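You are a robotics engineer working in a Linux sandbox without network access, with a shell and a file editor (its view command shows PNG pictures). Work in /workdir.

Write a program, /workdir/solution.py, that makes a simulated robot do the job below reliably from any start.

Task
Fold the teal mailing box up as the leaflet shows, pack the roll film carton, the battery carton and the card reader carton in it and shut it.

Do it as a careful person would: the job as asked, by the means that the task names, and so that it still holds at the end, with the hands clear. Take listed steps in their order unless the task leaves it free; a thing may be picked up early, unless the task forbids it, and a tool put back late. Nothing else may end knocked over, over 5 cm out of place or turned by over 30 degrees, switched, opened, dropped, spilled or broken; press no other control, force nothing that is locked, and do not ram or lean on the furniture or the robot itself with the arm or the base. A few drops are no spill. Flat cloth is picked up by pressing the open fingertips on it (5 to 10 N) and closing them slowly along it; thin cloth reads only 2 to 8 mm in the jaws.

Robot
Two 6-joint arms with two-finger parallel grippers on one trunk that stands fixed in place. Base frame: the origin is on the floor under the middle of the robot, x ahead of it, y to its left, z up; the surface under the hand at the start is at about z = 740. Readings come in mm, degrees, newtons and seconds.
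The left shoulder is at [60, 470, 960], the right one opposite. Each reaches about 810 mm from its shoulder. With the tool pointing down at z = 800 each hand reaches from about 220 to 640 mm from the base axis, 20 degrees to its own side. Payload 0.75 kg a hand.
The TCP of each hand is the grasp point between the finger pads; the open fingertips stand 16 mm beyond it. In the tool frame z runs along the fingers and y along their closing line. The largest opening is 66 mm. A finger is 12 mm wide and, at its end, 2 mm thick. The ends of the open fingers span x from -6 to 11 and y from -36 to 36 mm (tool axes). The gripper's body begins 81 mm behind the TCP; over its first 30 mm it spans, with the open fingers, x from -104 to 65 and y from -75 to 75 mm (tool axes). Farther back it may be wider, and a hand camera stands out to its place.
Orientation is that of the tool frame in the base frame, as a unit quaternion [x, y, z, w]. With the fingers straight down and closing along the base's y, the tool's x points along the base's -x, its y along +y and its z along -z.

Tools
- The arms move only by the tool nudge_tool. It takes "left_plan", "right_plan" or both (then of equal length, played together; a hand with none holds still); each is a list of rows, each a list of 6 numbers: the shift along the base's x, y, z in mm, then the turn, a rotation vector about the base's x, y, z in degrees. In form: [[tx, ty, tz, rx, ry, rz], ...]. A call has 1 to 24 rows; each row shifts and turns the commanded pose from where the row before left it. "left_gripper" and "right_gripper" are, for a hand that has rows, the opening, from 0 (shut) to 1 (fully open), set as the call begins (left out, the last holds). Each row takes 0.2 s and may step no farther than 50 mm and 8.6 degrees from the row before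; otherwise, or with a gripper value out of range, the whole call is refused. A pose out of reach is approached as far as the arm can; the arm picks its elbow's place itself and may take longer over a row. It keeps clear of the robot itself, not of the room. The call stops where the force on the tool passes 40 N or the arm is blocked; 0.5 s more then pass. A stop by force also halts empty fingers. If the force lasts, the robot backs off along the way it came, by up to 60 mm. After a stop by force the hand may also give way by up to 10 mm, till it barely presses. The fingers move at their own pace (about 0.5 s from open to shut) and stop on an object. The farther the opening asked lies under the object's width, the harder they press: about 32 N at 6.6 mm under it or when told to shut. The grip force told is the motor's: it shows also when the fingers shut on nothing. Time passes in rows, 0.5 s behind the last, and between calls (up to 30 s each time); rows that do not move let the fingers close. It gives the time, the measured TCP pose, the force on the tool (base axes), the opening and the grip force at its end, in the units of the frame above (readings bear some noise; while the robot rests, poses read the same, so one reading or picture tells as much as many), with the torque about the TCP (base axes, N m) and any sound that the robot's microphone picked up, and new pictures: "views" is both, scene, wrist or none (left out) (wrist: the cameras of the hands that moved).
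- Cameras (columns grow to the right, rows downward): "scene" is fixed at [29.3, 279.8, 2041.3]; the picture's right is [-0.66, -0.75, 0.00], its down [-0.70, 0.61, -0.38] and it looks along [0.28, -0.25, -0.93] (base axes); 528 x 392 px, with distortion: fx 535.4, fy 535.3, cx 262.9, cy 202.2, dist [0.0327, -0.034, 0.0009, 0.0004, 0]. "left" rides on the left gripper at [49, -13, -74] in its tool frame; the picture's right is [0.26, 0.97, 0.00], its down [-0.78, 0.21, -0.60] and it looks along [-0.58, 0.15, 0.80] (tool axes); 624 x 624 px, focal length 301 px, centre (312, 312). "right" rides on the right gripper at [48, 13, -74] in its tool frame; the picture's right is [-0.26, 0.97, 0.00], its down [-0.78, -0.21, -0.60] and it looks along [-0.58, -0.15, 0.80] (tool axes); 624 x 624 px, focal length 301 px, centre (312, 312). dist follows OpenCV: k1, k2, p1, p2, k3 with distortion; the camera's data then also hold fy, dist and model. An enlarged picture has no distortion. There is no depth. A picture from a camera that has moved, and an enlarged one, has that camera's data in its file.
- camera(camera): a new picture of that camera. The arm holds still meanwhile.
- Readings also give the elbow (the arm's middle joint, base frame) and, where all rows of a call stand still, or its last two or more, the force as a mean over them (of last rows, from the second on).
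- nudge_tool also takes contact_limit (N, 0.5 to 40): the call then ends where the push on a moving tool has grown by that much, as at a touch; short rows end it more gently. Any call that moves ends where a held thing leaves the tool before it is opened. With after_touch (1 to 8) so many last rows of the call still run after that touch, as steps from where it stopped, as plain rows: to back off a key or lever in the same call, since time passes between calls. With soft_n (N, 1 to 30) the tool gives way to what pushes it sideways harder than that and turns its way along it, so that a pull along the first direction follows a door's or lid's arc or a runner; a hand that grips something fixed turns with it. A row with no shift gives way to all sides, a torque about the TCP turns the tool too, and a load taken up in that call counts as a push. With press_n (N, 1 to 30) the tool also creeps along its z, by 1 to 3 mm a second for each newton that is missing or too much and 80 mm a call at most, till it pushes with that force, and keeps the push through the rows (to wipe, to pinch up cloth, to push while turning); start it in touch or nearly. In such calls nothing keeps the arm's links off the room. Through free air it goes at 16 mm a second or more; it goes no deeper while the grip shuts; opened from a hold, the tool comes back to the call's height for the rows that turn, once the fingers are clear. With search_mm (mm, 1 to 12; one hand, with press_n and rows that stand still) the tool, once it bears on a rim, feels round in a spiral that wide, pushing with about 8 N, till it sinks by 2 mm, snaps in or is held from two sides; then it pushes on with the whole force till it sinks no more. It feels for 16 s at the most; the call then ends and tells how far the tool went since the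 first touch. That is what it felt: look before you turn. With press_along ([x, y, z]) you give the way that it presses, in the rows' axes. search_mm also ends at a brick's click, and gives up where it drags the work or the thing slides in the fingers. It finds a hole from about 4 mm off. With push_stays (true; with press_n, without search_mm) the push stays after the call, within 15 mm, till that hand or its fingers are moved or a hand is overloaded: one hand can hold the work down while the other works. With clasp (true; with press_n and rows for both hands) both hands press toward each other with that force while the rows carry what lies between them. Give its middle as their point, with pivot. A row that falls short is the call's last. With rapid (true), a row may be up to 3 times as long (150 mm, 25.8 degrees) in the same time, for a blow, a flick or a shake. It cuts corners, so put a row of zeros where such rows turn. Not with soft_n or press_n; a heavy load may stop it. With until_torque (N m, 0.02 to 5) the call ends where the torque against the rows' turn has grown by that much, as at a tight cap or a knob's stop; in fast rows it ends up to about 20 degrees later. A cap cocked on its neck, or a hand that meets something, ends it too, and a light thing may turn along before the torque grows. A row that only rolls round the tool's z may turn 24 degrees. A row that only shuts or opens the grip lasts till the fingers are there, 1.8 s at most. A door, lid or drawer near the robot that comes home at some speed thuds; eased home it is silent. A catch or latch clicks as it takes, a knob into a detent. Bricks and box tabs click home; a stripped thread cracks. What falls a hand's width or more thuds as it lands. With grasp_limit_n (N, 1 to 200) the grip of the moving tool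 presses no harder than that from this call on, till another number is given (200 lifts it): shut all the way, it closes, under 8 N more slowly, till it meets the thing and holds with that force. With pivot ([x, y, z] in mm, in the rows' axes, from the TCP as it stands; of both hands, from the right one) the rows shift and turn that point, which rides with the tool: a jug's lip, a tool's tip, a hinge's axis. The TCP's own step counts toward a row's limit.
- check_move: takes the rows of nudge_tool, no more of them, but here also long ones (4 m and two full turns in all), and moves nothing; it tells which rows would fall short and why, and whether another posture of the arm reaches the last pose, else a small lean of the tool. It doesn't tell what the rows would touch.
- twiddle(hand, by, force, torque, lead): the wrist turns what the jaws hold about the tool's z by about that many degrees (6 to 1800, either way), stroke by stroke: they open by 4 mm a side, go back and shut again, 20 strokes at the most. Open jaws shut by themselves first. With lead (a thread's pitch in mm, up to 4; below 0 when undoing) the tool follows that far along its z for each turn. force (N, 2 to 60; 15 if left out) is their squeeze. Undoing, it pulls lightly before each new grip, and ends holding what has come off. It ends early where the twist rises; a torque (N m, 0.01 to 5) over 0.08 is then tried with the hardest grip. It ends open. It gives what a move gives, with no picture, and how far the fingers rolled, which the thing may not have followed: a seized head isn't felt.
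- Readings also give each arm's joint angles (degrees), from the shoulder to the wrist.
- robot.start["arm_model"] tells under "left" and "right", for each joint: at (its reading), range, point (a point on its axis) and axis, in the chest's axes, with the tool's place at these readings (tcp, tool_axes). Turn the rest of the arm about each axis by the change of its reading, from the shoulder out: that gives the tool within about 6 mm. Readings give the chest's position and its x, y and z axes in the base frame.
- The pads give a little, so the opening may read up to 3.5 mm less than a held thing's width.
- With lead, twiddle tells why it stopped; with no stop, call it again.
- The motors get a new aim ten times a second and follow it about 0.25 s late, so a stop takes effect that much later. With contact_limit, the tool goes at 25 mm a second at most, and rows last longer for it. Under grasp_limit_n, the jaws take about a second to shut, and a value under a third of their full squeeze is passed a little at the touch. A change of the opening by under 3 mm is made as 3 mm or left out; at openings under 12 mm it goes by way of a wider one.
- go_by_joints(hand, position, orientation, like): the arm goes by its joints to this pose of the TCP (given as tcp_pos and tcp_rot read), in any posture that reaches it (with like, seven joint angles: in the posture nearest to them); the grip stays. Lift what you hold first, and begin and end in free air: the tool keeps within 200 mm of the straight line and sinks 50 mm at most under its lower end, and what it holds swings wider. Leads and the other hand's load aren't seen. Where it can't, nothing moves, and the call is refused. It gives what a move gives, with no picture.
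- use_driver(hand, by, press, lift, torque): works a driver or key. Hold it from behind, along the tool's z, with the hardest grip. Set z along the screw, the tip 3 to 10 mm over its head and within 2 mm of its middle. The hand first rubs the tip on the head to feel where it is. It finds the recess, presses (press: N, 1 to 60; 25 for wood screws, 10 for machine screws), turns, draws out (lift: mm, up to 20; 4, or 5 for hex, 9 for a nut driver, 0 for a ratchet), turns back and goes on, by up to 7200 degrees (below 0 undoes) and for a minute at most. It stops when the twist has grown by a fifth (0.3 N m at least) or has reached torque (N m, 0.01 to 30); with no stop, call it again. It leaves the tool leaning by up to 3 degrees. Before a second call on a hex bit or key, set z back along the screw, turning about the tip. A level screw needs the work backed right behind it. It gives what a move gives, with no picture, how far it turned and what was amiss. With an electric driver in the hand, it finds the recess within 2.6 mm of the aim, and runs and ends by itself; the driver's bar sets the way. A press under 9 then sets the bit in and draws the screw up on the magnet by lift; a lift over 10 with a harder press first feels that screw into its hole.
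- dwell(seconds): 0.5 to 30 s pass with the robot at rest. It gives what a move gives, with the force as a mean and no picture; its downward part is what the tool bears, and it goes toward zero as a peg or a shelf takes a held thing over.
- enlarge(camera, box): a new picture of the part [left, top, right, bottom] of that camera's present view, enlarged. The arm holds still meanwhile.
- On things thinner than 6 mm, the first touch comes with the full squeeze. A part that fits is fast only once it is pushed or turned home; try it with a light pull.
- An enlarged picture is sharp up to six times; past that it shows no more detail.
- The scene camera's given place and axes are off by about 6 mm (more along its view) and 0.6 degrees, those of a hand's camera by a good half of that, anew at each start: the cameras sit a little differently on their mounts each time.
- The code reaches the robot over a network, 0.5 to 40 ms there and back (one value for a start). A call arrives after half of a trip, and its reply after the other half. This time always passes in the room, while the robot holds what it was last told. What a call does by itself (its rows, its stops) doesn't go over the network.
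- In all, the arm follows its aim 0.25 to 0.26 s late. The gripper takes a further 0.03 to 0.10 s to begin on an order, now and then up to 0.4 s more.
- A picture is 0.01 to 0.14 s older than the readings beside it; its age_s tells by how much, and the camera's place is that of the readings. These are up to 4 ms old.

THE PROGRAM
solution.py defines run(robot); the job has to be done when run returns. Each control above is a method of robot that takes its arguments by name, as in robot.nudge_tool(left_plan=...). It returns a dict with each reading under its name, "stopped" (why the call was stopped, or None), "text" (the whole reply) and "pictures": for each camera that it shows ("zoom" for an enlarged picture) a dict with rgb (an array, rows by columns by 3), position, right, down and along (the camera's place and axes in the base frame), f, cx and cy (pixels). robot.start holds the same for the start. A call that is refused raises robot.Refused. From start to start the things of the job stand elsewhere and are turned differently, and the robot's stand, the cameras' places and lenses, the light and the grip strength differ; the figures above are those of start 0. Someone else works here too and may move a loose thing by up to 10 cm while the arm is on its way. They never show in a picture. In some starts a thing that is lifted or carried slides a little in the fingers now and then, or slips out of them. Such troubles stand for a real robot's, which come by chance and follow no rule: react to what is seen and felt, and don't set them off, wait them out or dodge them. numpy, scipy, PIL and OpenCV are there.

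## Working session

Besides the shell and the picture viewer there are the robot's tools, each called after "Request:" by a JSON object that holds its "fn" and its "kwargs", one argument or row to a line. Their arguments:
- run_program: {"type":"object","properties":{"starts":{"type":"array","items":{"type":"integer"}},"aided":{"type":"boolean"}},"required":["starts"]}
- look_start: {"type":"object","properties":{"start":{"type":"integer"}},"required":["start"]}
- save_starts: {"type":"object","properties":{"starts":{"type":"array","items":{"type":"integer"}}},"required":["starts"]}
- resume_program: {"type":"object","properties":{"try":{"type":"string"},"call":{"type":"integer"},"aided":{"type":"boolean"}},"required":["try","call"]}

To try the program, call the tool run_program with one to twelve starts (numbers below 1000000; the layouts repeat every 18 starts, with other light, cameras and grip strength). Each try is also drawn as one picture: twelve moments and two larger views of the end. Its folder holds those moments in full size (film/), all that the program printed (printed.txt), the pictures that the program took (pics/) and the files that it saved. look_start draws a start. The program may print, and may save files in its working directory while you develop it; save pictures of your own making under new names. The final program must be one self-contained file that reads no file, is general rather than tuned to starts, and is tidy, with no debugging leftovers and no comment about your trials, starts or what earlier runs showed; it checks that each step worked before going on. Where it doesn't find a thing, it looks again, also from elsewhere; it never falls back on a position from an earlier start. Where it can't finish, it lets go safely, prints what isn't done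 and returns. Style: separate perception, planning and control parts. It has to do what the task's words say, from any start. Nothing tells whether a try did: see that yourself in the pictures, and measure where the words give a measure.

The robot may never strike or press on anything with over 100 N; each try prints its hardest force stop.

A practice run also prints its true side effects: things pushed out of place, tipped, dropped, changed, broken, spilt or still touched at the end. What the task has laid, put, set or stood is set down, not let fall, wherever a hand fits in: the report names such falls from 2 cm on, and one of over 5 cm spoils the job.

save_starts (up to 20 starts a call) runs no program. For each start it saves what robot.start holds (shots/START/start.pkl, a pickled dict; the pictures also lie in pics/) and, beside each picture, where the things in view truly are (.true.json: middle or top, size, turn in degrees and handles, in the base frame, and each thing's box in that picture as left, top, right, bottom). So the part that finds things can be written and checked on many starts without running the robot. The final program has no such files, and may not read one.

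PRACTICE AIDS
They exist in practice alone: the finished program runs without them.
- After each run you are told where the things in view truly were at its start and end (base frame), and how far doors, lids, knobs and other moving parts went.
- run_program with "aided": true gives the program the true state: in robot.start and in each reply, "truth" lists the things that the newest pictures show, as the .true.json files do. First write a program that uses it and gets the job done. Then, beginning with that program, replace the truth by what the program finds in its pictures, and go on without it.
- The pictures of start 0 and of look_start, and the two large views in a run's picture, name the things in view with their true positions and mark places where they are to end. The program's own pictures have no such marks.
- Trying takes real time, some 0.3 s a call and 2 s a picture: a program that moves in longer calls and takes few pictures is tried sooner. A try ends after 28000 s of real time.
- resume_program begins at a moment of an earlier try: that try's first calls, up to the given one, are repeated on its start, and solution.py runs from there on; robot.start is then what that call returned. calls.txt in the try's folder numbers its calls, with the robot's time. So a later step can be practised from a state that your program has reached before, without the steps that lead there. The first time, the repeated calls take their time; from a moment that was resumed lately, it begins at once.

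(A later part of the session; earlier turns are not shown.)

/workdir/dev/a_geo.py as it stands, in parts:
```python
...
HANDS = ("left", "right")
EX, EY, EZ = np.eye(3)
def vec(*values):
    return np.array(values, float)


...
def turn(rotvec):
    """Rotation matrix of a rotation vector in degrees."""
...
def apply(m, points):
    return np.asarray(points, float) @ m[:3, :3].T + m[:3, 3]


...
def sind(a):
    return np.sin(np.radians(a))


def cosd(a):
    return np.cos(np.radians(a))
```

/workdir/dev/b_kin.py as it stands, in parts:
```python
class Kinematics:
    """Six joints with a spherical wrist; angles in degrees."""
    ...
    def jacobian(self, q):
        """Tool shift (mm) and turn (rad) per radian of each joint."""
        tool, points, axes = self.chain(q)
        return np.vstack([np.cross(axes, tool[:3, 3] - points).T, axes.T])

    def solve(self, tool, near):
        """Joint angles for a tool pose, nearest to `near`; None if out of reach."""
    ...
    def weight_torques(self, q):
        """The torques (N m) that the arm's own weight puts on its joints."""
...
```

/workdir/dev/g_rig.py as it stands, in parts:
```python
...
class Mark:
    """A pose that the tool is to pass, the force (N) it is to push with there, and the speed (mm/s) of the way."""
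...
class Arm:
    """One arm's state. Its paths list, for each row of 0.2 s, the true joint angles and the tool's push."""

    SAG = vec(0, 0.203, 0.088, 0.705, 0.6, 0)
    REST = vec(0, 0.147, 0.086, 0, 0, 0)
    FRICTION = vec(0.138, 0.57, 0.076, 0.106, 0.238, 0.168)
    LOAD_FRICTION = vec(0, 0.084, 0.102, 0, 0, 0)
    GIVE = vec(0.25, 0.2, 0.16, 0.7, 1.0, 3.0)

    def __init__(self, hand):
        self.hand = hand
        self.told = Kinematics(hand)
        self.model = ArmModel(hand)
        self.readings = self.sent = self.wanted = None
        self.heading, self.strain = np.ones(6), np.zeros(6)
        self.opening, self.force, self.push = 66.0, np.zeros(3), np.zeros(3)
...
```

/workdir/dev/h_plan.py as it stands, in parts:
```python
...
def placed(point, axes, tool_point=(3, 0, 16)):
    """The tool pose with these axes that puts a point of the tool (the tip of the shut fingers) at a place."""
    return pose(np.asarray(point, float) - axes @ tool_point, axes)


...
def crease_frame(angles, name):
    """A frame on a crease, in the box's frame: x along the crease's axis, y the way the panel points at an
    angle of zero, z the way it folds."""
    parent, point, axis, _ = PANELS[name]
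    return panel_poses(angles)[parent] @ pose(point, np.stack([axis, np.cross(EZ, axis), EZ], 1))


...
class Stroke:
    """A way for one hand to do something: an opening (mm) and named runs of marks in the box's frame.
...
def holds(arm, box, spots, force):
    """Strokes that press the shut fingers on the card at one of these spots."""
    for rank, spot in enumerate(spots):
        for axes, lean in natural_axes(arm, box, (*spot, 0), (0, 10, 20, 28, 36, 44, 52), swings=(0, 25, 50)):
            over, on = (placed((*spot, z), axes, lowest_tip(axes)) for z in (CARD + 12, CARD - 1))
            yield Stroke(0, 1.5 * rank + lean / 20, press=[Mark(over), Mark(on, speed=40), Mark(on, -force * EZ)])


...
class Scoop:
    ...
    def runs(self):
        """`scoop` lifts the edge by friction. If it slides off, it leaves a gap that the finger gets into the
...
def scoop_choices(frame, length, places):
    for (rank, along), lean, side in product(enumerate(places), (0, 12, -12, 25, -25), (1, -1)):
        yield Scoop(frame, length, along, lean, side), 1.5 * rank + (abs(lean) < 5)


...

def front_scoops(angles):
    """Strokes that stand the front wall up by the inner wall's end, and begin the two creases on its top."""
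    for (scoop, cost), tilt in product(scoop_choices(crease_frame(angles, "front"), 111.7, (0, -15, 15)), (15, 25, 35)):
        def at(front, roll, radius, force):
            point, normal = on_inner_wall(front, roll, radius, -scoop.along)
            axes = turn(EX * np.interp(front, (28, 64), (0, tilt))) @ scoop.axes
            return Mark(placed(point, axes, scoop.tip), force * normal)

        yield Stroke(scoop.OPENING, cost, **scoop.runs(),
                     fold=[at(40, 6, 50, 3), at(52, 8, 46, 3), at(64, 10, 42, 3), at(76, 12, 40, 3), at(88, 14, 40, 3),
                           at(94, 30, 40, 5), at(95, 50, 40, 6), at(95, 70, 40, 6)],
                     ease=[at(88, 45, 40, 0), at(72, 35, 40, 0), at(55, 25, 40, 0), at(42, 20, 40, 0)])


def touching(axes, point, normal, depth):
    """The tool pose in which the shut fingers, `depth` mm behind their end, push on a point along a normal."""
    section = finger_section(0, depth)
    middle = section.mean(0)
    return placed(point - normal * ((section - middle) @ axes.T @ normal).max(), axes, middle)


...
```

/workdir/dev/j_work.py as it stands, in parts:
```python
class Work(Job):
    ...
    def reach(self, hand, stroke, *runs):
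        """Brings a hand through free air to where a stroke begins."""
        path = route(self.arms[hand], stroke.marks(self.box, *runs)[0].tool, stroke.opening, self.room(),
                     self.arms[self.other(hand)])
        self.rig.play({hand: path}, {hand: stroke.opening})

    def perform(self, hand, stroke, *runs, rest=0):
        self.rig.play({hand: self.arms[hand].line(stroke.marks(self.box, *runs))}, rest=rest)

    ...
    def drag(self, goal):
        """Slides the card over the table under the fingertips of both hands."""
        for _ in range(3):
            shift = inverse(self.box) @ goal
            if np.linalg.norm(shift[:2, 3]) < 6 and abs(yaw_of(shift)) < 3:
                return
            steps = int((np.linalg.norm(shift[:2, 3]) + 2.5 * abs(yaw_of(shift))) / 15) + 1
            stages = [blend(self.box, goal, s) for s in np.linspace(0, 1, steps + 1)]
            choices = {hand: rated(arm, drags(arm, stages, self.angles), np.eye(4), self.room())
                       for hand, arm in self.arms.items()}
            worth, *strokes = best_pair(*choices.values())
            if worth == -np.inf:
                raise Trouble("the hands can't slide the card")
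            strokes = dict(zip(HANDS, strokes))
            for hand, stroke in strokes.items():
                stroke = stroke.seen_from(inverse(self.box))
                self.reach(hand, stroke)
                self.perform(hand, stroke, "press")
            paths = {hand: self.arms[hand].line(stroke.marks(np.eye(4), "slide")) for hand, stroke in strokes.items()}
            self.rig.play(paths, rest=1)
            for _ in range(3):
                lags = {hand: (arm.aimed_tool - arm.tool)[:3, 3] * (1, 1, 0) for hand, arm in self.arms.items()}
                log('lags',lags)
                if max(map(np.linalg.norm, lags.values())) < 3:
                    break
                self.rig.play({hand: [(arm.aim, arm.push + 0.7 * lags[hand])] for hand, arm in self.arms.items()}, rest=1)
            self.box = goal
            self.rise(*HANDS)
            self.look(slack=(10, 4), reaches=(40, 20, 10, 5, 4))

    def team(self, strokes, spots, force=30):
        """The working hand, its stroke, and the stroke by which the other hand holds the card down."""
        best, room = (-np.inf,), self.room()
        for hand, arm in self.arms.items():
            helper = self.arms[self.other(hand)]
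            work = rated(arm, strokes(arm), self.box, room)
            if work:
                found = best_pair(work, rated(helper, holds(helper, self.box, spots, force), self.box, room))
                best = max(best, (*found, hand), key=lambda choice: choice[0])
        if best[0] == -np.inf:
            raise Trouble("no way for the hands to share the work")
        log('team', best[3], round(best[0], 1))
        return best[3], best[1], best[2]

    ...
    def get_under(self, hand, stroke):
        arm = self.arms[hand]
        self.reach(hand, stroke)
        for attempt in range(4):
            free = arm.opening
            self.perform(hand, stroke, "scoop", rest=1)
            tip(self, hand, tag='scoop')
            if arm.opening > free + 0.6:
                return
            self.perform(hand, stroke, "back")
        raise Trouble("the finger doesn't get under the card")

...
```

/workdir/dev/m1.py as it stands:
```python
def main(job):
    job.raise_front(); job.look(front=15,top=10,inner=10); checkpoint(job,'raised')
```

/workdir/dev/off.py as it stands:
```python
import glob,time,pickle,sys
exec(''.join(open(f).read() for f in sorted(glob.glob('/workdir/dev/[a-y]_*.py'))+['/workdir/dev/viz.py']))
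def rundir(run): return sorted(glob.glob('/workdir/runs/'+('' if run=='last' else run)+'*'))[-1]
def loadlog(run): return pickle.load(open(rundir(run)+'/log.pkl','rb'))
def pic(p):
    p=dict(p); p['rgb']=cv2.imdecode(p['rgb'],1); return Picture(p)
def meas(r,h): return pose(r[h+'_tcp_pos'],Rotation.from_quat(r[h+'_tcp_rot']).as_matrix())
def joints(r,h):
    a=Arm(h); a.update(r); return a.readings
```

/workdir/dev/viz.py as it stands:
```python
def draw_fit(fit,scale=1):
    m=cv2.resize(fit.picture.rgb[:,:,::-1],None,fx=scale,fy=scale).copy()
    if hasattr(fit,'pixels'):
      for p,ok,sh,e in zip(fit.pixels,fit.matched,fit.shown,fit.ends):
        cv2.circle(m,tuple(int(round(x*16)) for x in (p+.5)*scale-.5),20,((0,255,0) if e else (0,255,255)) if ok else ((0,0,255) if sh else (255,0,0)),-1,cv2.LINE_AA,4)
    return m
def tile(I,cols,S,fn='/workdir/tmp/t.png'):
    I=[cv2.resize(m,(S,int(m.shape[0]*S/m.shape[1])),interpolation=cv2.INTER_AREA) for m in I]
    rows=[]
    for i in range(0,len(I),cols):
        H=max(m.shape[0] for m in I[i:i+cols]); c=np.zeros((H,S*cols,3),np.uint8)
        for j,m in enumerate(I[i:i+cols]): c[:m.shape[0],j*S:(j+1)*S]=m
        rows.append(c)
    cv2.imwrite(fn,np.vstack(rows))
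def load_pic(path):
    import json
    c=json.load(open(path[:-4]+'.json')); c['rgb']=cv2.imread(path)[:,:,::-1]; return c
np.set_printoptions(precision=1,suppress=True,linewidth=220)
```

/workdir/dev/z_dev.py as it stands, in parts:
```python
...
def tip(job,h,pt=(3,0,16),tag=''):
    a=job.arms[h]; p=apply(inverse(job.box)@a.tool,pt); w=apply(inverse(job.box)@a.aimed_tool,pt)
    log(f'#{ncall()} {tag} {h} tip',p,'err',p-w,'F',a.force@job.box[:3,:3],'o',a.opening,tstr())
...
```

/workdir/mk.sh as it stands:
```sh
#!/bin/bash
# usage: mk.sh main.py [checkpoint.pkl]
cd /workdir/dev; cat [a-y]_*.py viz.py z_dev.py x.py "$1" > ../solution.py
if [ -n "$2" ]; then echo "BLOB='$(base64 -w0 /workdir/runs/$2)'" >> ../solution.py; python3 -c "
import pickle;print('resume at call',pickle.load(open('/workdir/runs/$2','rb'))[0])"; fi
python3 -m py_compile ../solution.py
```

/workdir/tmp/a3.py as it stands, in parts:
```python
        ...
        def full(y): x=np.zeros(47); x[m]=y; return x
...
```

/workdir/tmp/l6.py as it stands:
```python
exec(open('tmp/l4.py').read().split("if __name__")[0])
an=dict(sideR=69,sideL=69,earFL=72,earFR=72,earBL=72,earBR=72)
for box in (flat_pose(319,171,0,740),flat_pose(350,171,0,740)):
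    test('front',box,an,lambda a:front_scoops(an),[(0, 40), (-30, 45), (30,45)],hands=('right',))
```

```bash
cd /workdir; cat > tmp/g1.py <<'E'
exec(open('dev/off.py').read())
np.set_printoptions(precision=3)
D=[]
for run in ('011','013','014','015','016','018','019'):
    for name,kw,r,s in loadlog(run):
        if name=='nudge_tool' and not r['stopped']:
            for h in HANDS:
                if h+'_plan' in kw and np.abs(kw[h+'_plan'][-1]).max()<1e-6:
                    k=Kinematics(h); q=joints(r,h); J=k.jacobian(q)
                    tau=-(np.array(r[h+'_force'])@J[:3]/1000+np.array(r[h+'_torque'])@J[3:])
                    D.append(np.stack([s[h][0]-q,tau,k.weight_torques(q),np.full(6,h=='left')]))
D=np.array(D); print(len(D))
for j in range(6):
    A=np.c_[D[:,1,j],D[:,2,j],np.ones(len(D)),D[:,3,j]]; c=np.linalg.lstsq(A,D[:,0,j],rcond=None)[0]
    print(j,c,'res',np.std(D[:,0,j]-A@c).round(3),'tau range',D[:,1,j].min().round(2),D[:,1,j].max().round(2))
L=loadlog('019')
for name,kw,r,s in L: print(r['left_force'],r['left_torque'],s['left'][0]-joints(r,'left'),r['left_tcp_pos']); print(np.array(kw['left_plan'])[-6:])
E
python3 tmp/g1.py
```

```text
86
0 [0.327 0.    0.021 0.073] res 0.173 tau range -9.12 5.21
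1 [ 0.349 -0.4    1.694 -0.97 ] res 0.689 tau range -5.37 9.31
2 [ 0.133 -0.041 -0.522  0.625] res 0.283 tau range -6.45 9.49
3 [ 0.604 -0.413 -0.178  0.274] res 0.284 tau range -2.14 0.72
4 [ 0.188 -0.662  0.224 -0.403] res 0.407 tau range -4.22 4.53
5 [ 0.686 -3.229  0.146 -0.099] res 0.297 tau range -0.1 0.26
[-4.7, 3.3, 4.8] [-0.23, 0.1, -0.13] [ 0.053  0.354 -0.27   1.068 -0.011 -1.187] [326.0, 215.4, 771.2]
[[ -0.628 -15.993 -12.168  -2.041   0.498   1.236]
 [ -1.187 -13.906 -13.37   -1.409   0.545   1.529]
 [ -1.879 -11.723 -14.706  -0.757   0.593   1.751]
 [  0.55   -0.003 -28.476   0.025  -0.092   0.084]
 [  3.58   -1.234 -27.143  -0.145  -0.522   0.079]
 [  0.294   0.125 -28.811   0.05   -0.063   0.072]]
[-1.1, 0.9, 4.7] [0.26, -0.07, 0.06] [-0.204  2.503  0.722 -0.087 -3.205 -1.106] [326.5, 215.5, 757.5]
[[-0.     0.     0.    -0.     0.    -0.   ]
 [ 0.063  0.032 -6.603  0.012 -0.015  0.015]
 [ 0.061  0.033 -6.601  0.012 -0.015  0.015]
 [-5.303  5.789 -8.634  1.751  0.652 -0.091]
 [-2.343  4.647 -7.434  1.546  0.314  0.086]
 [-2.446  4.761 -7.281  1.545  0.308  0.066]]
```

```bash
cd /workdir; cat > tmp/g1.py <<'E'
exec(open('dev/off.py').read())
np.set_printoptions(precision=2)
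for run in ('016','018'):
    prev={}
    for name,kw,r,s in loadlog(run):
        if name=='nudge_tool' and not r['stopped']:
            for h in HANDS:
                if h+'_plan' in kw:
                    k=Kinematics(h); q=joints(r,h); J=k.jacobian(q)
                    tau=-(np.array(r[h+'_force'])@J[:3]/1000+np.array(r[h+'_torque'])@J[3:])
                    cur=(s[h][0]-q,tau)
                    if r[h+'_force'][2]>16 and h in prev: print(h[0],np.round(q),r[h+'_force'],r[h+'_torque'],'dq',cur[0]-prev[h][0],'dtau',cur[1]-prev[h][1],'ratio',(cur[0]-prev[h][0])/(cur[1]-prev[h][1]))
                    prev[h]=cur
E
python3 tmp/g1.py | cut -c1-260
```

```text
l [ 40.  30. 111.   1.  29.  92.] [11.7, -7.6, 27.1] [0.02, 0.17, -0.07] dq [-0.01  2.46  0.93  0.03  1.58 -0.32] dtau [ 0.65 12.57 10.38  0.09  3.2   0.05] ratio [-0.01  0.2   0.09  0.33  0.49 -6.44]
l [ 35.  29. 112.   1.  39. -87.] [3.4, -3.4, 16.8] [0.27, 0.23, -0.01] dq [0.09 0.59 0.13 0.   0.12 0.1 ] dtau [-0.1   5.82  3.72 -0.03  0.46 -0.01] ratio [-0.96  0.1   0.04 -0.06  0.25 -8.52]
l [ 40.  31. 108.   1.  41.  93.] [5.3, -3.7, 34.2] [0.1, 0.33, -0.05] dq [ 0.01  2.42  0.7  -0.3   0.26  0.07] dtau [ 0.33 12.88  7.54 -0.09  0.72 -0.02] ratio [ 0.04  0.19  0.09  3.23  0.37 -3.63]
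r [51. 46. 89. 51. 25.  9.] [5.5, 6.6, 24.7] [0.23, -0.18, 0.0] dq [ 0.14  3.39  1.71 -1.7   1.06  0.4 ] dtau [ 1.24 14.81 10.9  -1.5   2.42  0.06] ratio [0.12 0.23 0.16 1.13 0.44 7.1 ]
r [60. 52. 72. -2. 31. 86.] [6.6, 9.1, 26.1] [0.91, -0.24, -0.01] dq [ 0.12  3.75  1.99 -0.18  2.76  0.17] dtau [ 0.79 17.79 13.87 -0.02  5.81 -0.17] ratio [ 0.15  0.21  0.14  7.82  0.47 -1.01]
l [ 40.  34. 102.   1.  45.  93.] [-1.7, 1.1, 22.4] [0.08, 0.3, 0.0] dq [0.01 1.65 0.65 0.01 0.02 0.03] dtau [-0.53  7.71  3.53 -0.27 -0.2   0.01] ratio [-0.01  0.21  0.18 -0.03 -0.08  2.58]
r [  51.   53.   73.   37.   30. -155.] [-1.1, -1.6, 19.2] [0.34, -0.39, -0.21] dq [ 0.12  2.55  1.65 -1.08  1.3   0.29] dtau [ 0.52 11.68  8.54 -1.16  2.88 -0.01] ratio [  0.22   0.22   0.19   0.94   0.45 -23.11]
r [  51.   53.   73.   37.   30. -155.] [-1.2, -1.5, 19.5] [0.28, -0.41, -0.21] dq [ 0.12  2.81  1.4  -1.32  0.96  0.79] dtau [ 0.48 10.83  7.28 -0.99  2.26 -0.  ] ratio [   0.25    0.26    0.19    1.34    0.42 -427.59]
l [ 45.  27. 117.   1.  37. 158.] [1.3, -0.8, 22.4] [0.1, 0.17, -0.04] dq [ 0.05  1.27  0.49 -0.2  -0.05  0.15] dtau [-0.37  7.01  3.43 -0.11  0.06  0.06] ratio [-0.12  0.18  0.14  1.83 -0.88  2.47]
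r [64. 51. 71. -3. 41. 87.] [7.1, 11.7, 18.2] [0.08, 0.15, -0.04] dq [-0.    2.49  0.92  0.19  1.39 -0.3 ] dtau [ 0.19 11.46  8.9   0.1   3.26 -0.04] ratio [-0.01  0.22  0.1   1.9   0.43  7.87]
r [  62.   52.   68.   11.   45. -130.] [0.3, 1.1, 19.6] [0.39, -0.17, -0.04] dq [ 0.13  2.32  1.02 -1.18  0.99  0.87] dtau [ 0.07  9.97  5.1  -0.48  1.06 -0.04] ratio [  1.85   0.23   0.2    2.44   0.94 -24.7 ]
```

```bash
cd /workdir; cat > tmp/g2.py <<'E'
exec(open('dev/off.py').read())
np.set_printoptions(precision=2)
k=Kinematics('left')
for q in (vec(22,29,132,86,42,-62),vec(40,30,111,1,29,92)):
  J=k.jacobian(q)[:3]/1000
  for true in (vec(.25,.21,.14,.95,.46,3),vec(.25,.21,.14,.5,.46,3)):
    C=lambda g:(J*np.radians(g))@J.T*1000
    d=C(Arm.GIVE)@vec(0,0,-30)+vec(0,0,-3); print(d,np.linalg.solve(C(true),d),np.linalg.inv(C(true))[2,2])
E
python3 tmp/g2.py
```

```text
[ -5.89  12.82 -24.92] [  9.69  -4.27 -48.25] 3.1854693388521964
[ -5.89  12.82 -24.92] [  8.62  -2.99 -47.57] 3.2716742745679683
[-15.72  13.17 -26.73] [ -0.5    0.36 -33.21] 2.521949858591822
[-15.72  13.17 -26.73] [ -0.49   0.39 -33.2 ] 2.521954397204567
```

```bash
cd /workdir; sed -i 's/GIVE = vec(0.25, 0.2, 0.16, 0.7, 1.0, 3.0)/GIVE = vec(0.25, 0.21, 0.14, 0.8, 0.48, 2.0)/' dev/g_rig.py; sed -i 's/for z in (CARD + 12, CARD - 1))/for z in (CARD + 12, CARD))/' dev/h_plan.py; sed -i 's/force=30/force=26/' dev/j_work.py
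python3 - <<'E'
s=open('/workdir/dev/j_work.py').read()
s=s.replace("        self.reach(hand, stroke)\n        self.perform(hand, stroke)\n","        self.reach(hand, stroke)\n        self.perform(hand, stroke)\n        tip(self, hand, tag='hold')\n")
open('/workdir/dev/j_work.py','w').write(s)
E
./mk.sh m1.py 018_start5/ck_ears.pkl
```

```text
resume at call 132
```

Request:
{"fn": "resume_program", "kwargs": {
  "try": "018_start5",
  "call": 132,
  "aided": true
}}

```text
start 5: the program ran to its end; ended at 370 s after 15 calls; force stops 0; side effects: none; picture: runs/020_start5/film.png
truly, at the start (base frame, mm): teal mailing box middle [352.0, 77.0, 741.0], turned -2.0 degrees; roll film carton middle [536.0, -252.0, 762.0], turned 82.0 degrees; teal mailing box inside top [352.0, 79.0, 743.0], turned -2.0 degrees; battery carton middle [453.0, -230.0, 759.0], turned 73.0 degrees; card reader carton middle [369.0, -217.0, 758.0], turned 81.0 degrees; teal mailing box front wall middle [348.0, -21.0, 741.0], turned to -0.0 degrees (shut 90.0, open 0.0); teal mailing box wall top middle [347.0, -51.0, 741.0], turned to -0.0 degrees (shut 90.0, open 0.0); teal mailing box left side middle [239.0, 82.0, 741.0], turned to -0.0 degrees (shut 90.0, open 0.0); teal mailing box right side middle [465.0, 73.0, 741.0], turned to -0.0 degrees (shut 90.0, open 0.0); teal mailing box back wall middle [356.0, 176.0, 741.0], turned to -0.0 degrees (shut 90.0, open 0.0); teal mailing box inner wall middle [345.0, -80.0, 741.0], turned to -0.0 degrees (shut 90.0, open 0.0); teal mailing box left front ear middle [235.0, -15.0, 741.0], turned to -0.0 degrees (shut 90.0, open 0.0); teal mailing box right front ear middle [461.0, -25.0, 741.0], turned to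 -0.0 degrees (shut 90.0, open 0.0); teal mailing box left back ear middle [243.0, 180.0, 741.0], turned to 0.0 degrees (shut 90.0, open 0.0); teal mailing box right back ear middle [469.0, 170.0, 741.0], turned to 0.0 degrees (shut 90.0, open 0.0); mail order leaflet middle [633.0, 101.0, 873.0], turned -103.0 degrees
truly, at the end (base frame, mm): teal mailing box middle [317.0, 166.0, 741.0], turned 0.0 degrees; roll film carton middle [536.0, -252.0, 762.0], turned 82.0 degrees; teal mailing box inside top [317.0, 168.0, 743.0], turned 0.0 degrees; battery carton middle [453.0, -230.0, 759.0], turned 73.0 degrees; card reader carton middle [369.0, -217.0, 758.0], turned 81.0 degrees; teal mailing box right back ear middle [385.0, 243.0, 776.0], turned to 74.0 degrees (shut 90.0, open 0.0); teal mailing box left back ear middle [246.0, 243.0, 776.0], turned to 71.5 degrees (shut 90.0, open 0.0); teal mailing box back wall middle [316.0, 265.0, 742.0], turned to 0.0 degrees (shut 90.0, open 0.0); teal mailing box right side middle [412.0, 167.0, 766.0], turned to 69.5 degrees (shut 90.0, open 0.0); teal mailing box left side middle [221.0, 166.0, 766.0], turned to 68.9 degrees (shut 90.0, open 0.0); teal mailing box right front ear middle [387.0, 90.0, 776.0], turned to 73.0 degrees (shut 90.0, open 0.0); teal mailing box left front ear middle [247.0, 89.0, 776.0], turned to 72.2 degrees (shut 90.0, open 0.0); teal mailing box lid middle [315.0, 358.0, 742.0], turned to -0.0 degrees (shut 90.0, open 0.0); teal mailing box wall top middle [318.0, 38.0, 744.0], turned to -1.5 degrees (shut 90.0, open 0.0); teal mailing box front wall middle [317.0, 68.0, 743.0], turned to 3.0 degrees (shut 90.0, open 0.0); teal mailing box inner wall middle [318.0, 9.0, 744.0], turned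 to -1.4 degrees (shut 90.0, open 0.0)
truly, parts that move: teal mailing box front wall turns from 90 (shut) to 0 (open) degrees: -0 at the start, -0 to 14.9 on the way, 3 at the end; teal mailing box wall top turns from 90 (shut) to 0 (open) degrees: -0 at the start, -1.6 to 12.7 on the way, -1.5 at the end; teal mailing box left side turns from 90 (shut) to 0 (open) degrees: -0 at the start, -0 to 68.9 on the way, 68.9 at the end; teal mailing box right side turns from 90 (shut) to 0 (open) degrees: -0 at the start, -0 to 69.5 on the way, 69.5 at the end; teal mailing box back wall turns from 90 (shut) to 0 (open) degrees: -0 at the start, -0 to 0.2 on the way, 0 at the end; teal mailing box inner wall turns from 90 (shut) to 0 (open) degrees: -0 at the start, -1.4 to 11.6 on the way, -1.4 at the end; teal mailing box left front ear turns from 90 (shut) to 0 (open) degrees: -0 at the start, -0 to 72.2 on the way, 72.2 at the end; teal mailing box right front ear turns from 90 (shut) to 0 (open) degrees: -0 at the start, -0 to 73.1 on the way, 73 at the end
```

```bash
cd /workdir; cut -c1-250 runs/020_start5/log.txt
```

```text
team right 11.6
#134 hold left tip [-0.1 40.2  3.4] err [-0.4  0.3  0.4] F [-2.2  2.8 26.7] o 0.0 TRUE [316.0, 167.0, 741.0]0.0/0 earBR=74 earBL=72 sideR=70 sideL=69 earFR=73 earFL=72
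#136 scoop right tip [   2.4 -141.1   56.5] err [-3.   1.8 -3.8] F [-0.5 -6.7 -5.2] o 57.0 TRUE [316.0, 167.0, 741.0]0.0/0 inner=12 top=13 earBR=74 front=15 earBL=72 earFR=73 earFL=72 sideR=70 sideL=69
#137 fold0 right tip [   4.2 -122.8   89.6] err [-1.2  3.9  4.2] F [ 6.  13.6 -2.7] o 55.8 TRUE [316.0, 167.0, 741.0]0.0/0 earBR=74 earBL=72 top=-2 sideR=70 front=3 earFR=73 earFL=72 sideL=69
#138 fold1 right tip [   3.8 -104.4  105.4] err [-1.6  3.5  3.5] F [ 5.8 13.  -2.7] o 55.8 TRUE [316.0, 167.0, 741.0]0.0/0 earBR=74 earBL=72 sideR=70 earFR=73 sideL=69 earFL=72 top=-2 front=3
#139 fold2 right tip [  3.9 -84.5 116.1] err [-1.5  3.6  3.4] F [ 6.3 13.2 -2.4] o 55.8 TRUE [316.0, 167.0, 741.0]0.0/0 earBR=74 earBL=72 sideR=70 sideL=69 earFR=73 earFL=72 front=3 top=-2
#140 fold3 right tip [  2.9 -63.3 120.1] err [-2.5  2.9  3.2] F [ -5.9 -13.3   0.2] o 55.8 TRUE [316.0, 167.0, 741.0]0.0/0 earBR=74 earBL=72 sideR=70 sideL=69 earFR=73 earFL=72 front=3 top=-2
#141 fold4 right tip [  1.7 -41.5 119.4] err [-3.7  2.4  1.4] F [ -6.2 -14.2   0.9] o 55.8 TRUE [316.0, 167.0, 741.0]0.0/0 earBR=74 earBL=72 sideR=70 sideL=69 earFR=73 earFL=72 front=3 top=-2
#142 fold5 right tip [  0.4 -20.7 109.4] err [-4.9  1.8 -2.7] F [ -6.8 -15.7   0.8] o 55.8 TRUE [316.0, 167.0, 741.0]0.0/0 earBR=74 earBL=72 sideR=70 sideL=69 earFL=72 earFR=73 front=3 top=-2
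#143 fold6 right tip [  0.8 -10.   93.8] err [-4.6 -0.3 -7.8] F [ -6.7 -16.    1. ] o 55.8 TRUE [316.0, 167.0, 741.0]0.0/0 earBR=74 earBL=72 sideR=70 sideL=69 earFL=72 earFR=73 front=3 top=-2
#144 fold7 right tip [ 2.1 -4.5 78.5] err [ -3.3  -2.1 -10.1] F [ -6.5 -16.3   1.4] o 55.8 TRUE [316.0, 167.0, 741.0]0.0/0 earBR=74 earBL=72 sideR=70 earFR=73 earFL=72 sideL=69 front=3
TRUE [317.0, 166.0, 741.0]0.0/0 earBR=74 earBL=72 sideR=70 sideL=69 earFR=73 earFL=72 front=3
#147 fit scene share 0.81 n 290 box [319.2 170.5 739.5] 0.7 front=32 top=15 inner=15 sideL=70 earFL=73 earBL=72 sideR=69 earFR=73 earBR=74 TRUE [317.0, 166.0, 741.0]0.0/0 earBR=74 earBL=72 sideR=70 sideL=69 earFR=73 earFL=72 front=3
CHECKPOINT raised 147
real s 50
```

```bash
cd /workdir; python3 - <<'E'
s=open('/workdir/dev/h_plan.py').read()
a=s.index('def front_scoops'); b=s.index('def touching')
s=s[:a]+'''def front_scoops(angles):
    """Strokes that stand the front wall up from the inner wall's end, and begin the two creases on its top."""
    frame = crease_frame(angles, "front")
    for (scoop, cost), tilt in product(scoop_choices(frame, 111.7, (0, -15, 15)), (15, 25, 35)):
        def at(out, up, force=0.0, dip=0.0):
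            axes = turn(EX * np.interp(-out, (-100, -40), (0, tilt))) @ scoop.axes
            return Mark(placed(apply(frame, (scoop.along, out, up)), axes, scoop.tip), force * vec(0, cosd(dip), -sind(dip)), 90)

        yield Stroke(scoop.OPENING, cost, **scoop.runs(),
                     fold=[at(85, 50, 6), at(70, 48, 5), at(40, 46, 5), at(0, 46, 7), at(-12, 85, 4), at(-32, 90, 5, 30),
                           at(-44, 72, 6, 60)],
                     ease=[at(-25, 90), at(10, 85), at(50, 70)])


'''+s[b:]
open('/workdir/dev/h_plan.py','w').write(s)
s=open('/workdir/dev/j_work.py').read()
s=s.replace("            if arm.opening > free + 0.6:","            if attempt and arm.opening > free + 0.6:")
s=s.replace("        for attempt in range(4):\n            free = arm.opening\n","        free = arm.opening\n        for attempt in range(4):\n")
open('/workdir/dev/j_work.py','w').write(s)
E
python3 tmp/l6.py; ./mk.sh m1.py 018_start5/ck_ears.pkl
```

```text
front right 36 78 worth 10.9 0.9s
    right tip [   0. -163.   19.] z [ 0.   0.2 -1. ] x [-1.  0.  0.] q [59. 45. 77.  7. 49. 55.] slack 15 clear 44 gap 27
    left tip [-0. 36. 18.] z [-0.1 -0.6 -0.8] x [-0.1 -0.8  0.6] q [ 26.  25. 131.  77.  34.  41.] slack 24
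front right 34 84 worth 9.8 0.8s
    right tip [   0. -163.   19.] z [ 0.   0.2 -1. ] x [-1.  0.  0.] q [56. 48. 71.  8. 52. 52.] slack 13 clear 44 gap 27
    left tip [-0. 36. 18.] z [-0.  -0.6 -0.8] x [-0.  -0.8  0.6] q [ 24.  27. 127.  74.  34.  46.] slack 24
resume at call 132
```

Request:
{"fn": "resume_program", "kwargs": {
  "try": "018_start5",
  "call": 132,
  "aided": true
}}

```text
start 5: the program ran to its end; ended at 375 s after 16 calls; force stops 0; side effects: none; picture: runs/021_start5/film.png
truly, at the start (base frame, mm): teal mailing box middle [352.0, 77.0, 741.0], turned -2.0 degrees; roll film carton middle [536.0, -252.0, 762.0], turned 82.0 degrees; teal mailing box inside top [352.0, 79.0, 743.0], turned -2.0 degrees; battery carton middle [453.0, -230.0, 759.0], turned 73.0 degrees; card reader carton middle [369.0, -217.0, 758.0], turned 81.0 degrees; teal mailing box front wall middle [348.0, -21.0, 741.0], turned to -0.0 degrees (shut 90.0, open 0.0); teal mailing box wall top middle [347.0, -51.0, 741.0], turned to -0.0 degrees (shut 90.0, open 0.0); teal mailing box left side middle [239.0, 82.0, 741.0], turned to -0.0 degrees (shut 90.0, open 0.0); teal mailing box right side middle [465.0, 73.0, 741.0], turned to -0.0 degrees (shut 90.0, open 0.0); teal mailing box back wall middle [356.0, 176.0, 741.0], turned to -0.0 degrees (shut 90.0, open 0.0); teal mailing box inner wall middle [345.0, -80.0, 741.0], turned to -0.0 degrees (shut 90.0, open 0.0); teal mailing box left front ear middle [235.0, -15.0, 741.0], turned to -0.0 degrees (shut 90.0, open 0.0); teal mailing box right front ear middle [461.0, -25.0, 741.0], turned to -0.0 degrees (shut 90.0, open 0.0); teal mailing box left back ear middle [243.0, 180.0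, 741.0], turned to 0.0 degrees (shut 90.0, open 0.0); teal mailing box right back ear middle [469.0, 170.0, 741.0], turned to 0.0 degrees (shut 90.0, open 0.0); mail order leaflet middle [633.0, 101.0, 873.0], turned -103.0 degrees
truly, at the end (base frame, mm): teal mailing box middle [316.0, 167.0, 741.0], turned 0.0 degrees; roll film carton middle [536.0, -252.0, 762.0], turned 82.0 degrees; teal mailing box inside top [316.0, 169.0, 743.0], turned 0.0 degrees; battery carton middle [453.0, -230.0, 759.0], turned 73.0 degrees; teal mailing box right back ear middle [385.0, 244.0, 776.0], turned to 74.0 degrees (shut 90.0, open 0.0); teal mailing box left back ear middle [246.0, 244.0, 776.0], turned to 71.5 degrees (shut 90.0, open 0.0); teal mailing box back wall middle [316.0, 265.0, 742.0], turned to 0.1 degrees (shut 90.0, open 0.0); teal mailing box right side middle [412.0, 168.0, 766.0], turned to 69.4 degrees (shut 90.0, open 0.0); teal mailing box left side middle [220.0, 166.0, 766.0], turned to 68.9 degrees (shut 90.0, open 0.0); teal mailing box inner wall middle [317.0, 26.0, 770.0], turned to 5.1 degrees (shut 90.0, open 0.0); teal mailing box right front ear middle [386.0, 91.0, 776.0], turned to 73.2 degrees (shut 90.0, open 0.0); teal mailing box left front ear middle [247.0, 90.0, 776.0], turned to 72.6 degrees (shut 90.0, open 0.0); teal mailing box lid middle [315.0, 358.0, 742.0], turned to -0.1 degrees (shut 90.0, open 0.0); teal mailing box wall top middle [317.0, 40.0, 744.0], turned to 56.3 degrees (shut 90.0, open 0.0); teal mailing box front wall middle [317.0, 69.0, 742.0], turned to 0.0 degrees (shut 90.0, open 0.0); teal mailing box right lid wing middle [417.0, 362.0, 742.0], turned to 0.2 degrees (shut 90.0, open 0.0)
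truly, parts that move: teal mailing box front wall turns from 90 (shut) to 0 (open) degrees: -0 at the start, -0.1 to 13.1 on the way, 0 at the end; teal mailing box wall top turns from 90 (shut) to 0 (open) degrees: -0 at the start, -0.9 to 95.3 on the way, 56.3 at the end; teal mailing box left side turns from 90 (shut) to 0 (open) degrees: -0 at the start, -0 to 68.9 on the way, 68.9 at the end; teal mailing box right side turns from 90 (shut) to 0 (open) degrees: -0 at the start, -0 to 69.5 on the way, 69.4 at the end; teal mailing box back wall turns from 90 (shut) to 0 (open) degrees: -0 at the start, -0 to 0.2 on the way, 0.1 at the end; teal mailing box inner wall turns from 90 (shut) to 0 (open) degrees: -0 at the start, -0.8 to 18.2 on the way, 5.1 at the end; teal mailing box left front ear turns from 90 (shut) to 0 (open) degrees: -0 at the start, -0 to 72.8 on the way, 72.6 at the end; teal mailing box right front ear turns from 90 (shut) to 0 (open) degrees: -0 at the start, -0 to 73.3 on the way, 73.2 at the end
```

```bash
cd /workdir; cut -c1-250 runs/021_start5/log.txt
```

```text
team right 10.9
#134 hold left tip [ 0.3 39.8  3.3] err [ 0.1 -0.2  0.3] F [-1.6 -0.2 23.8] o 0.0 TRUE [316.0, 167.0, 741.0]0.0/0 earBR=74 earBL=72 sideR=70 sideL=69 earFR=73 earFL=72
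#136 scoop right tip [  -3.  -142.2   52.4] err [-3.2  0.5 -6.8] F [ -6.3 -17.    0.8] o 57.2 TRUE [316.0, 167.0, 741.0]0.0/0 inner=12 top=13 earBR=74 front=13 earBL=72 earFL=72 earFR=73 sideR=70 sideL=69
#138 scoop right tip [  -1.5 -141.5   52.9] err [-1.7  1.2 -6.3] F [ -5.5 -15.9   1.1] o 57.2 TRUE [316.0, 167.0, 741.0]0.0/0 inner=12 top=13 earBR=74 front=13 earBL=72 earFR=73 earFL=72 sideR=70 sideL=69
#139 fold0 right tip [  -1.6 -126.5   65.4] err [-1.8  3.7  4.5] F [ 6.4  9.7 -0.8] o 56.6 TRUE [316.0, 167.0, 741.0]0.0/0 inner=18 top=41 earBR=74 earBL=72 front=4 earFR=73 earFL=72 sideR=70 sideL=69
#140 fold1 right tip [  -1.8 -111.1   72.4] err [-2.1  5.8  9.5] F [4.6 8.6 1.3] o 56.0 TRUE [316.0, 167.0, 741.0]0.0/0 inner=18 earBR=74 top=63 earBL=72 earFR=73 earFL=72 sideR=70 sideL=69
#141 fold2 right tip [ -1.2 -86.2  77.8] err [-1.4  5.8 10.2] F [1.6 1.5 6.8] o 55.2 TRUE [316.0, 167.0, 741.0]0.0/0 inner=17 earBR=74 earBL=72 top=95 earFR=73 earFL=72 sideR=70 sideL=69
#142 fold3 right tip [ -3.3 -47.4  71.9] err [-3.5  4.7  4.2] F [ -6.6 -12.    2.9] o 55.8 TRUE [316.0, 167.0, 741.0]0.0/0 earBR=74 earBL=72 earFL=73 earFR=73 inner=5 top=56 sideR=69 sideL=69
#143 fold4 right tip [ -3.1 -37.3 107.8] err [-3.3  2.8  1.1] F [-0.9 -1.4 -6.2] o 55.8 TRUE [316.0, 167.0, 741.0]0.0/0 earBR=74 earBL=72 sideR=69 earFL=73 earFR=73 sideL=69 inner=5 top=56
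#144 fold5 right tip [ -3.4 -18.4 110.2] err [-3.7  1.6 -1.4] F [ -7.1 -13.1   2.8] o 55.8 TRUE [316.0, 167.0, 741.0]0.0/0 earBR=74 earBL=72 sideR=69 sideL=69 earFL=73 earFR=73 inner=5 top=56
#145 fold6 right tip [-3.3 -9.1 85.2] err [-3.5 -1.1 -8.4] F [ -5.8 -12.1   3.6] o 55.8 TRUE [316.0, 167.0, 741.0]0.0/0 earBR=74 earBL=72 sideR=69 earFL=73 earFR=73 sideL=69 inner=5 top=56
TRUE [316.0, 167.0, 741.0]0.0/0 earBR=74 earBL=72 sideR=69 sideL=69 inner=5 earFR=73 earFL=73 top=56
#148 fit scene share 0.84 n 321 box [318.7 170.9 739.5] 0.6 front=24 top=18 inner=19 sideL=70 earFL=73 earBL=72 sideR=69 earFR=74 earBR=74 TRUE [316.0, 167.0, 741.0]0.0/0 earBR=74 earBL=72 sideR=69 sideL=69 inner=5 earFR=73 earFL=73 top=56
CHECKPOINT raised 148
real s 60
```

```bash
cd /workdir && ls && wc -l dev/*.py
```

```text
__pycache__
dev
mk.sh
pics
runs
shots
solution.py
start0
tile.py
tmp
   82 dev/a_geo.py
   70 dev/b_kin.py
   80 dev/c_model.py
  196 dev/d_see.py
   25 dev/e1.py
   32 dev/e2.py
   30 dev/e3.py
   36 dev/e4.py
   12 dev/e5.py
   90 dev/e_find.py
  172 dev/g_rig.py
  382 dev/h_plan.py
   61 dev/i_job.py
  132 dev/j_work.py
   63 dev/lib0.py
   73 dev/lib1.py
    2 dev/m1.py
   15 dev/m2.py
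    9 dev/off.py
   18 dev/viz.py
    9 dev/x.py
   51 dev/z_dev.py
 1640 total
```

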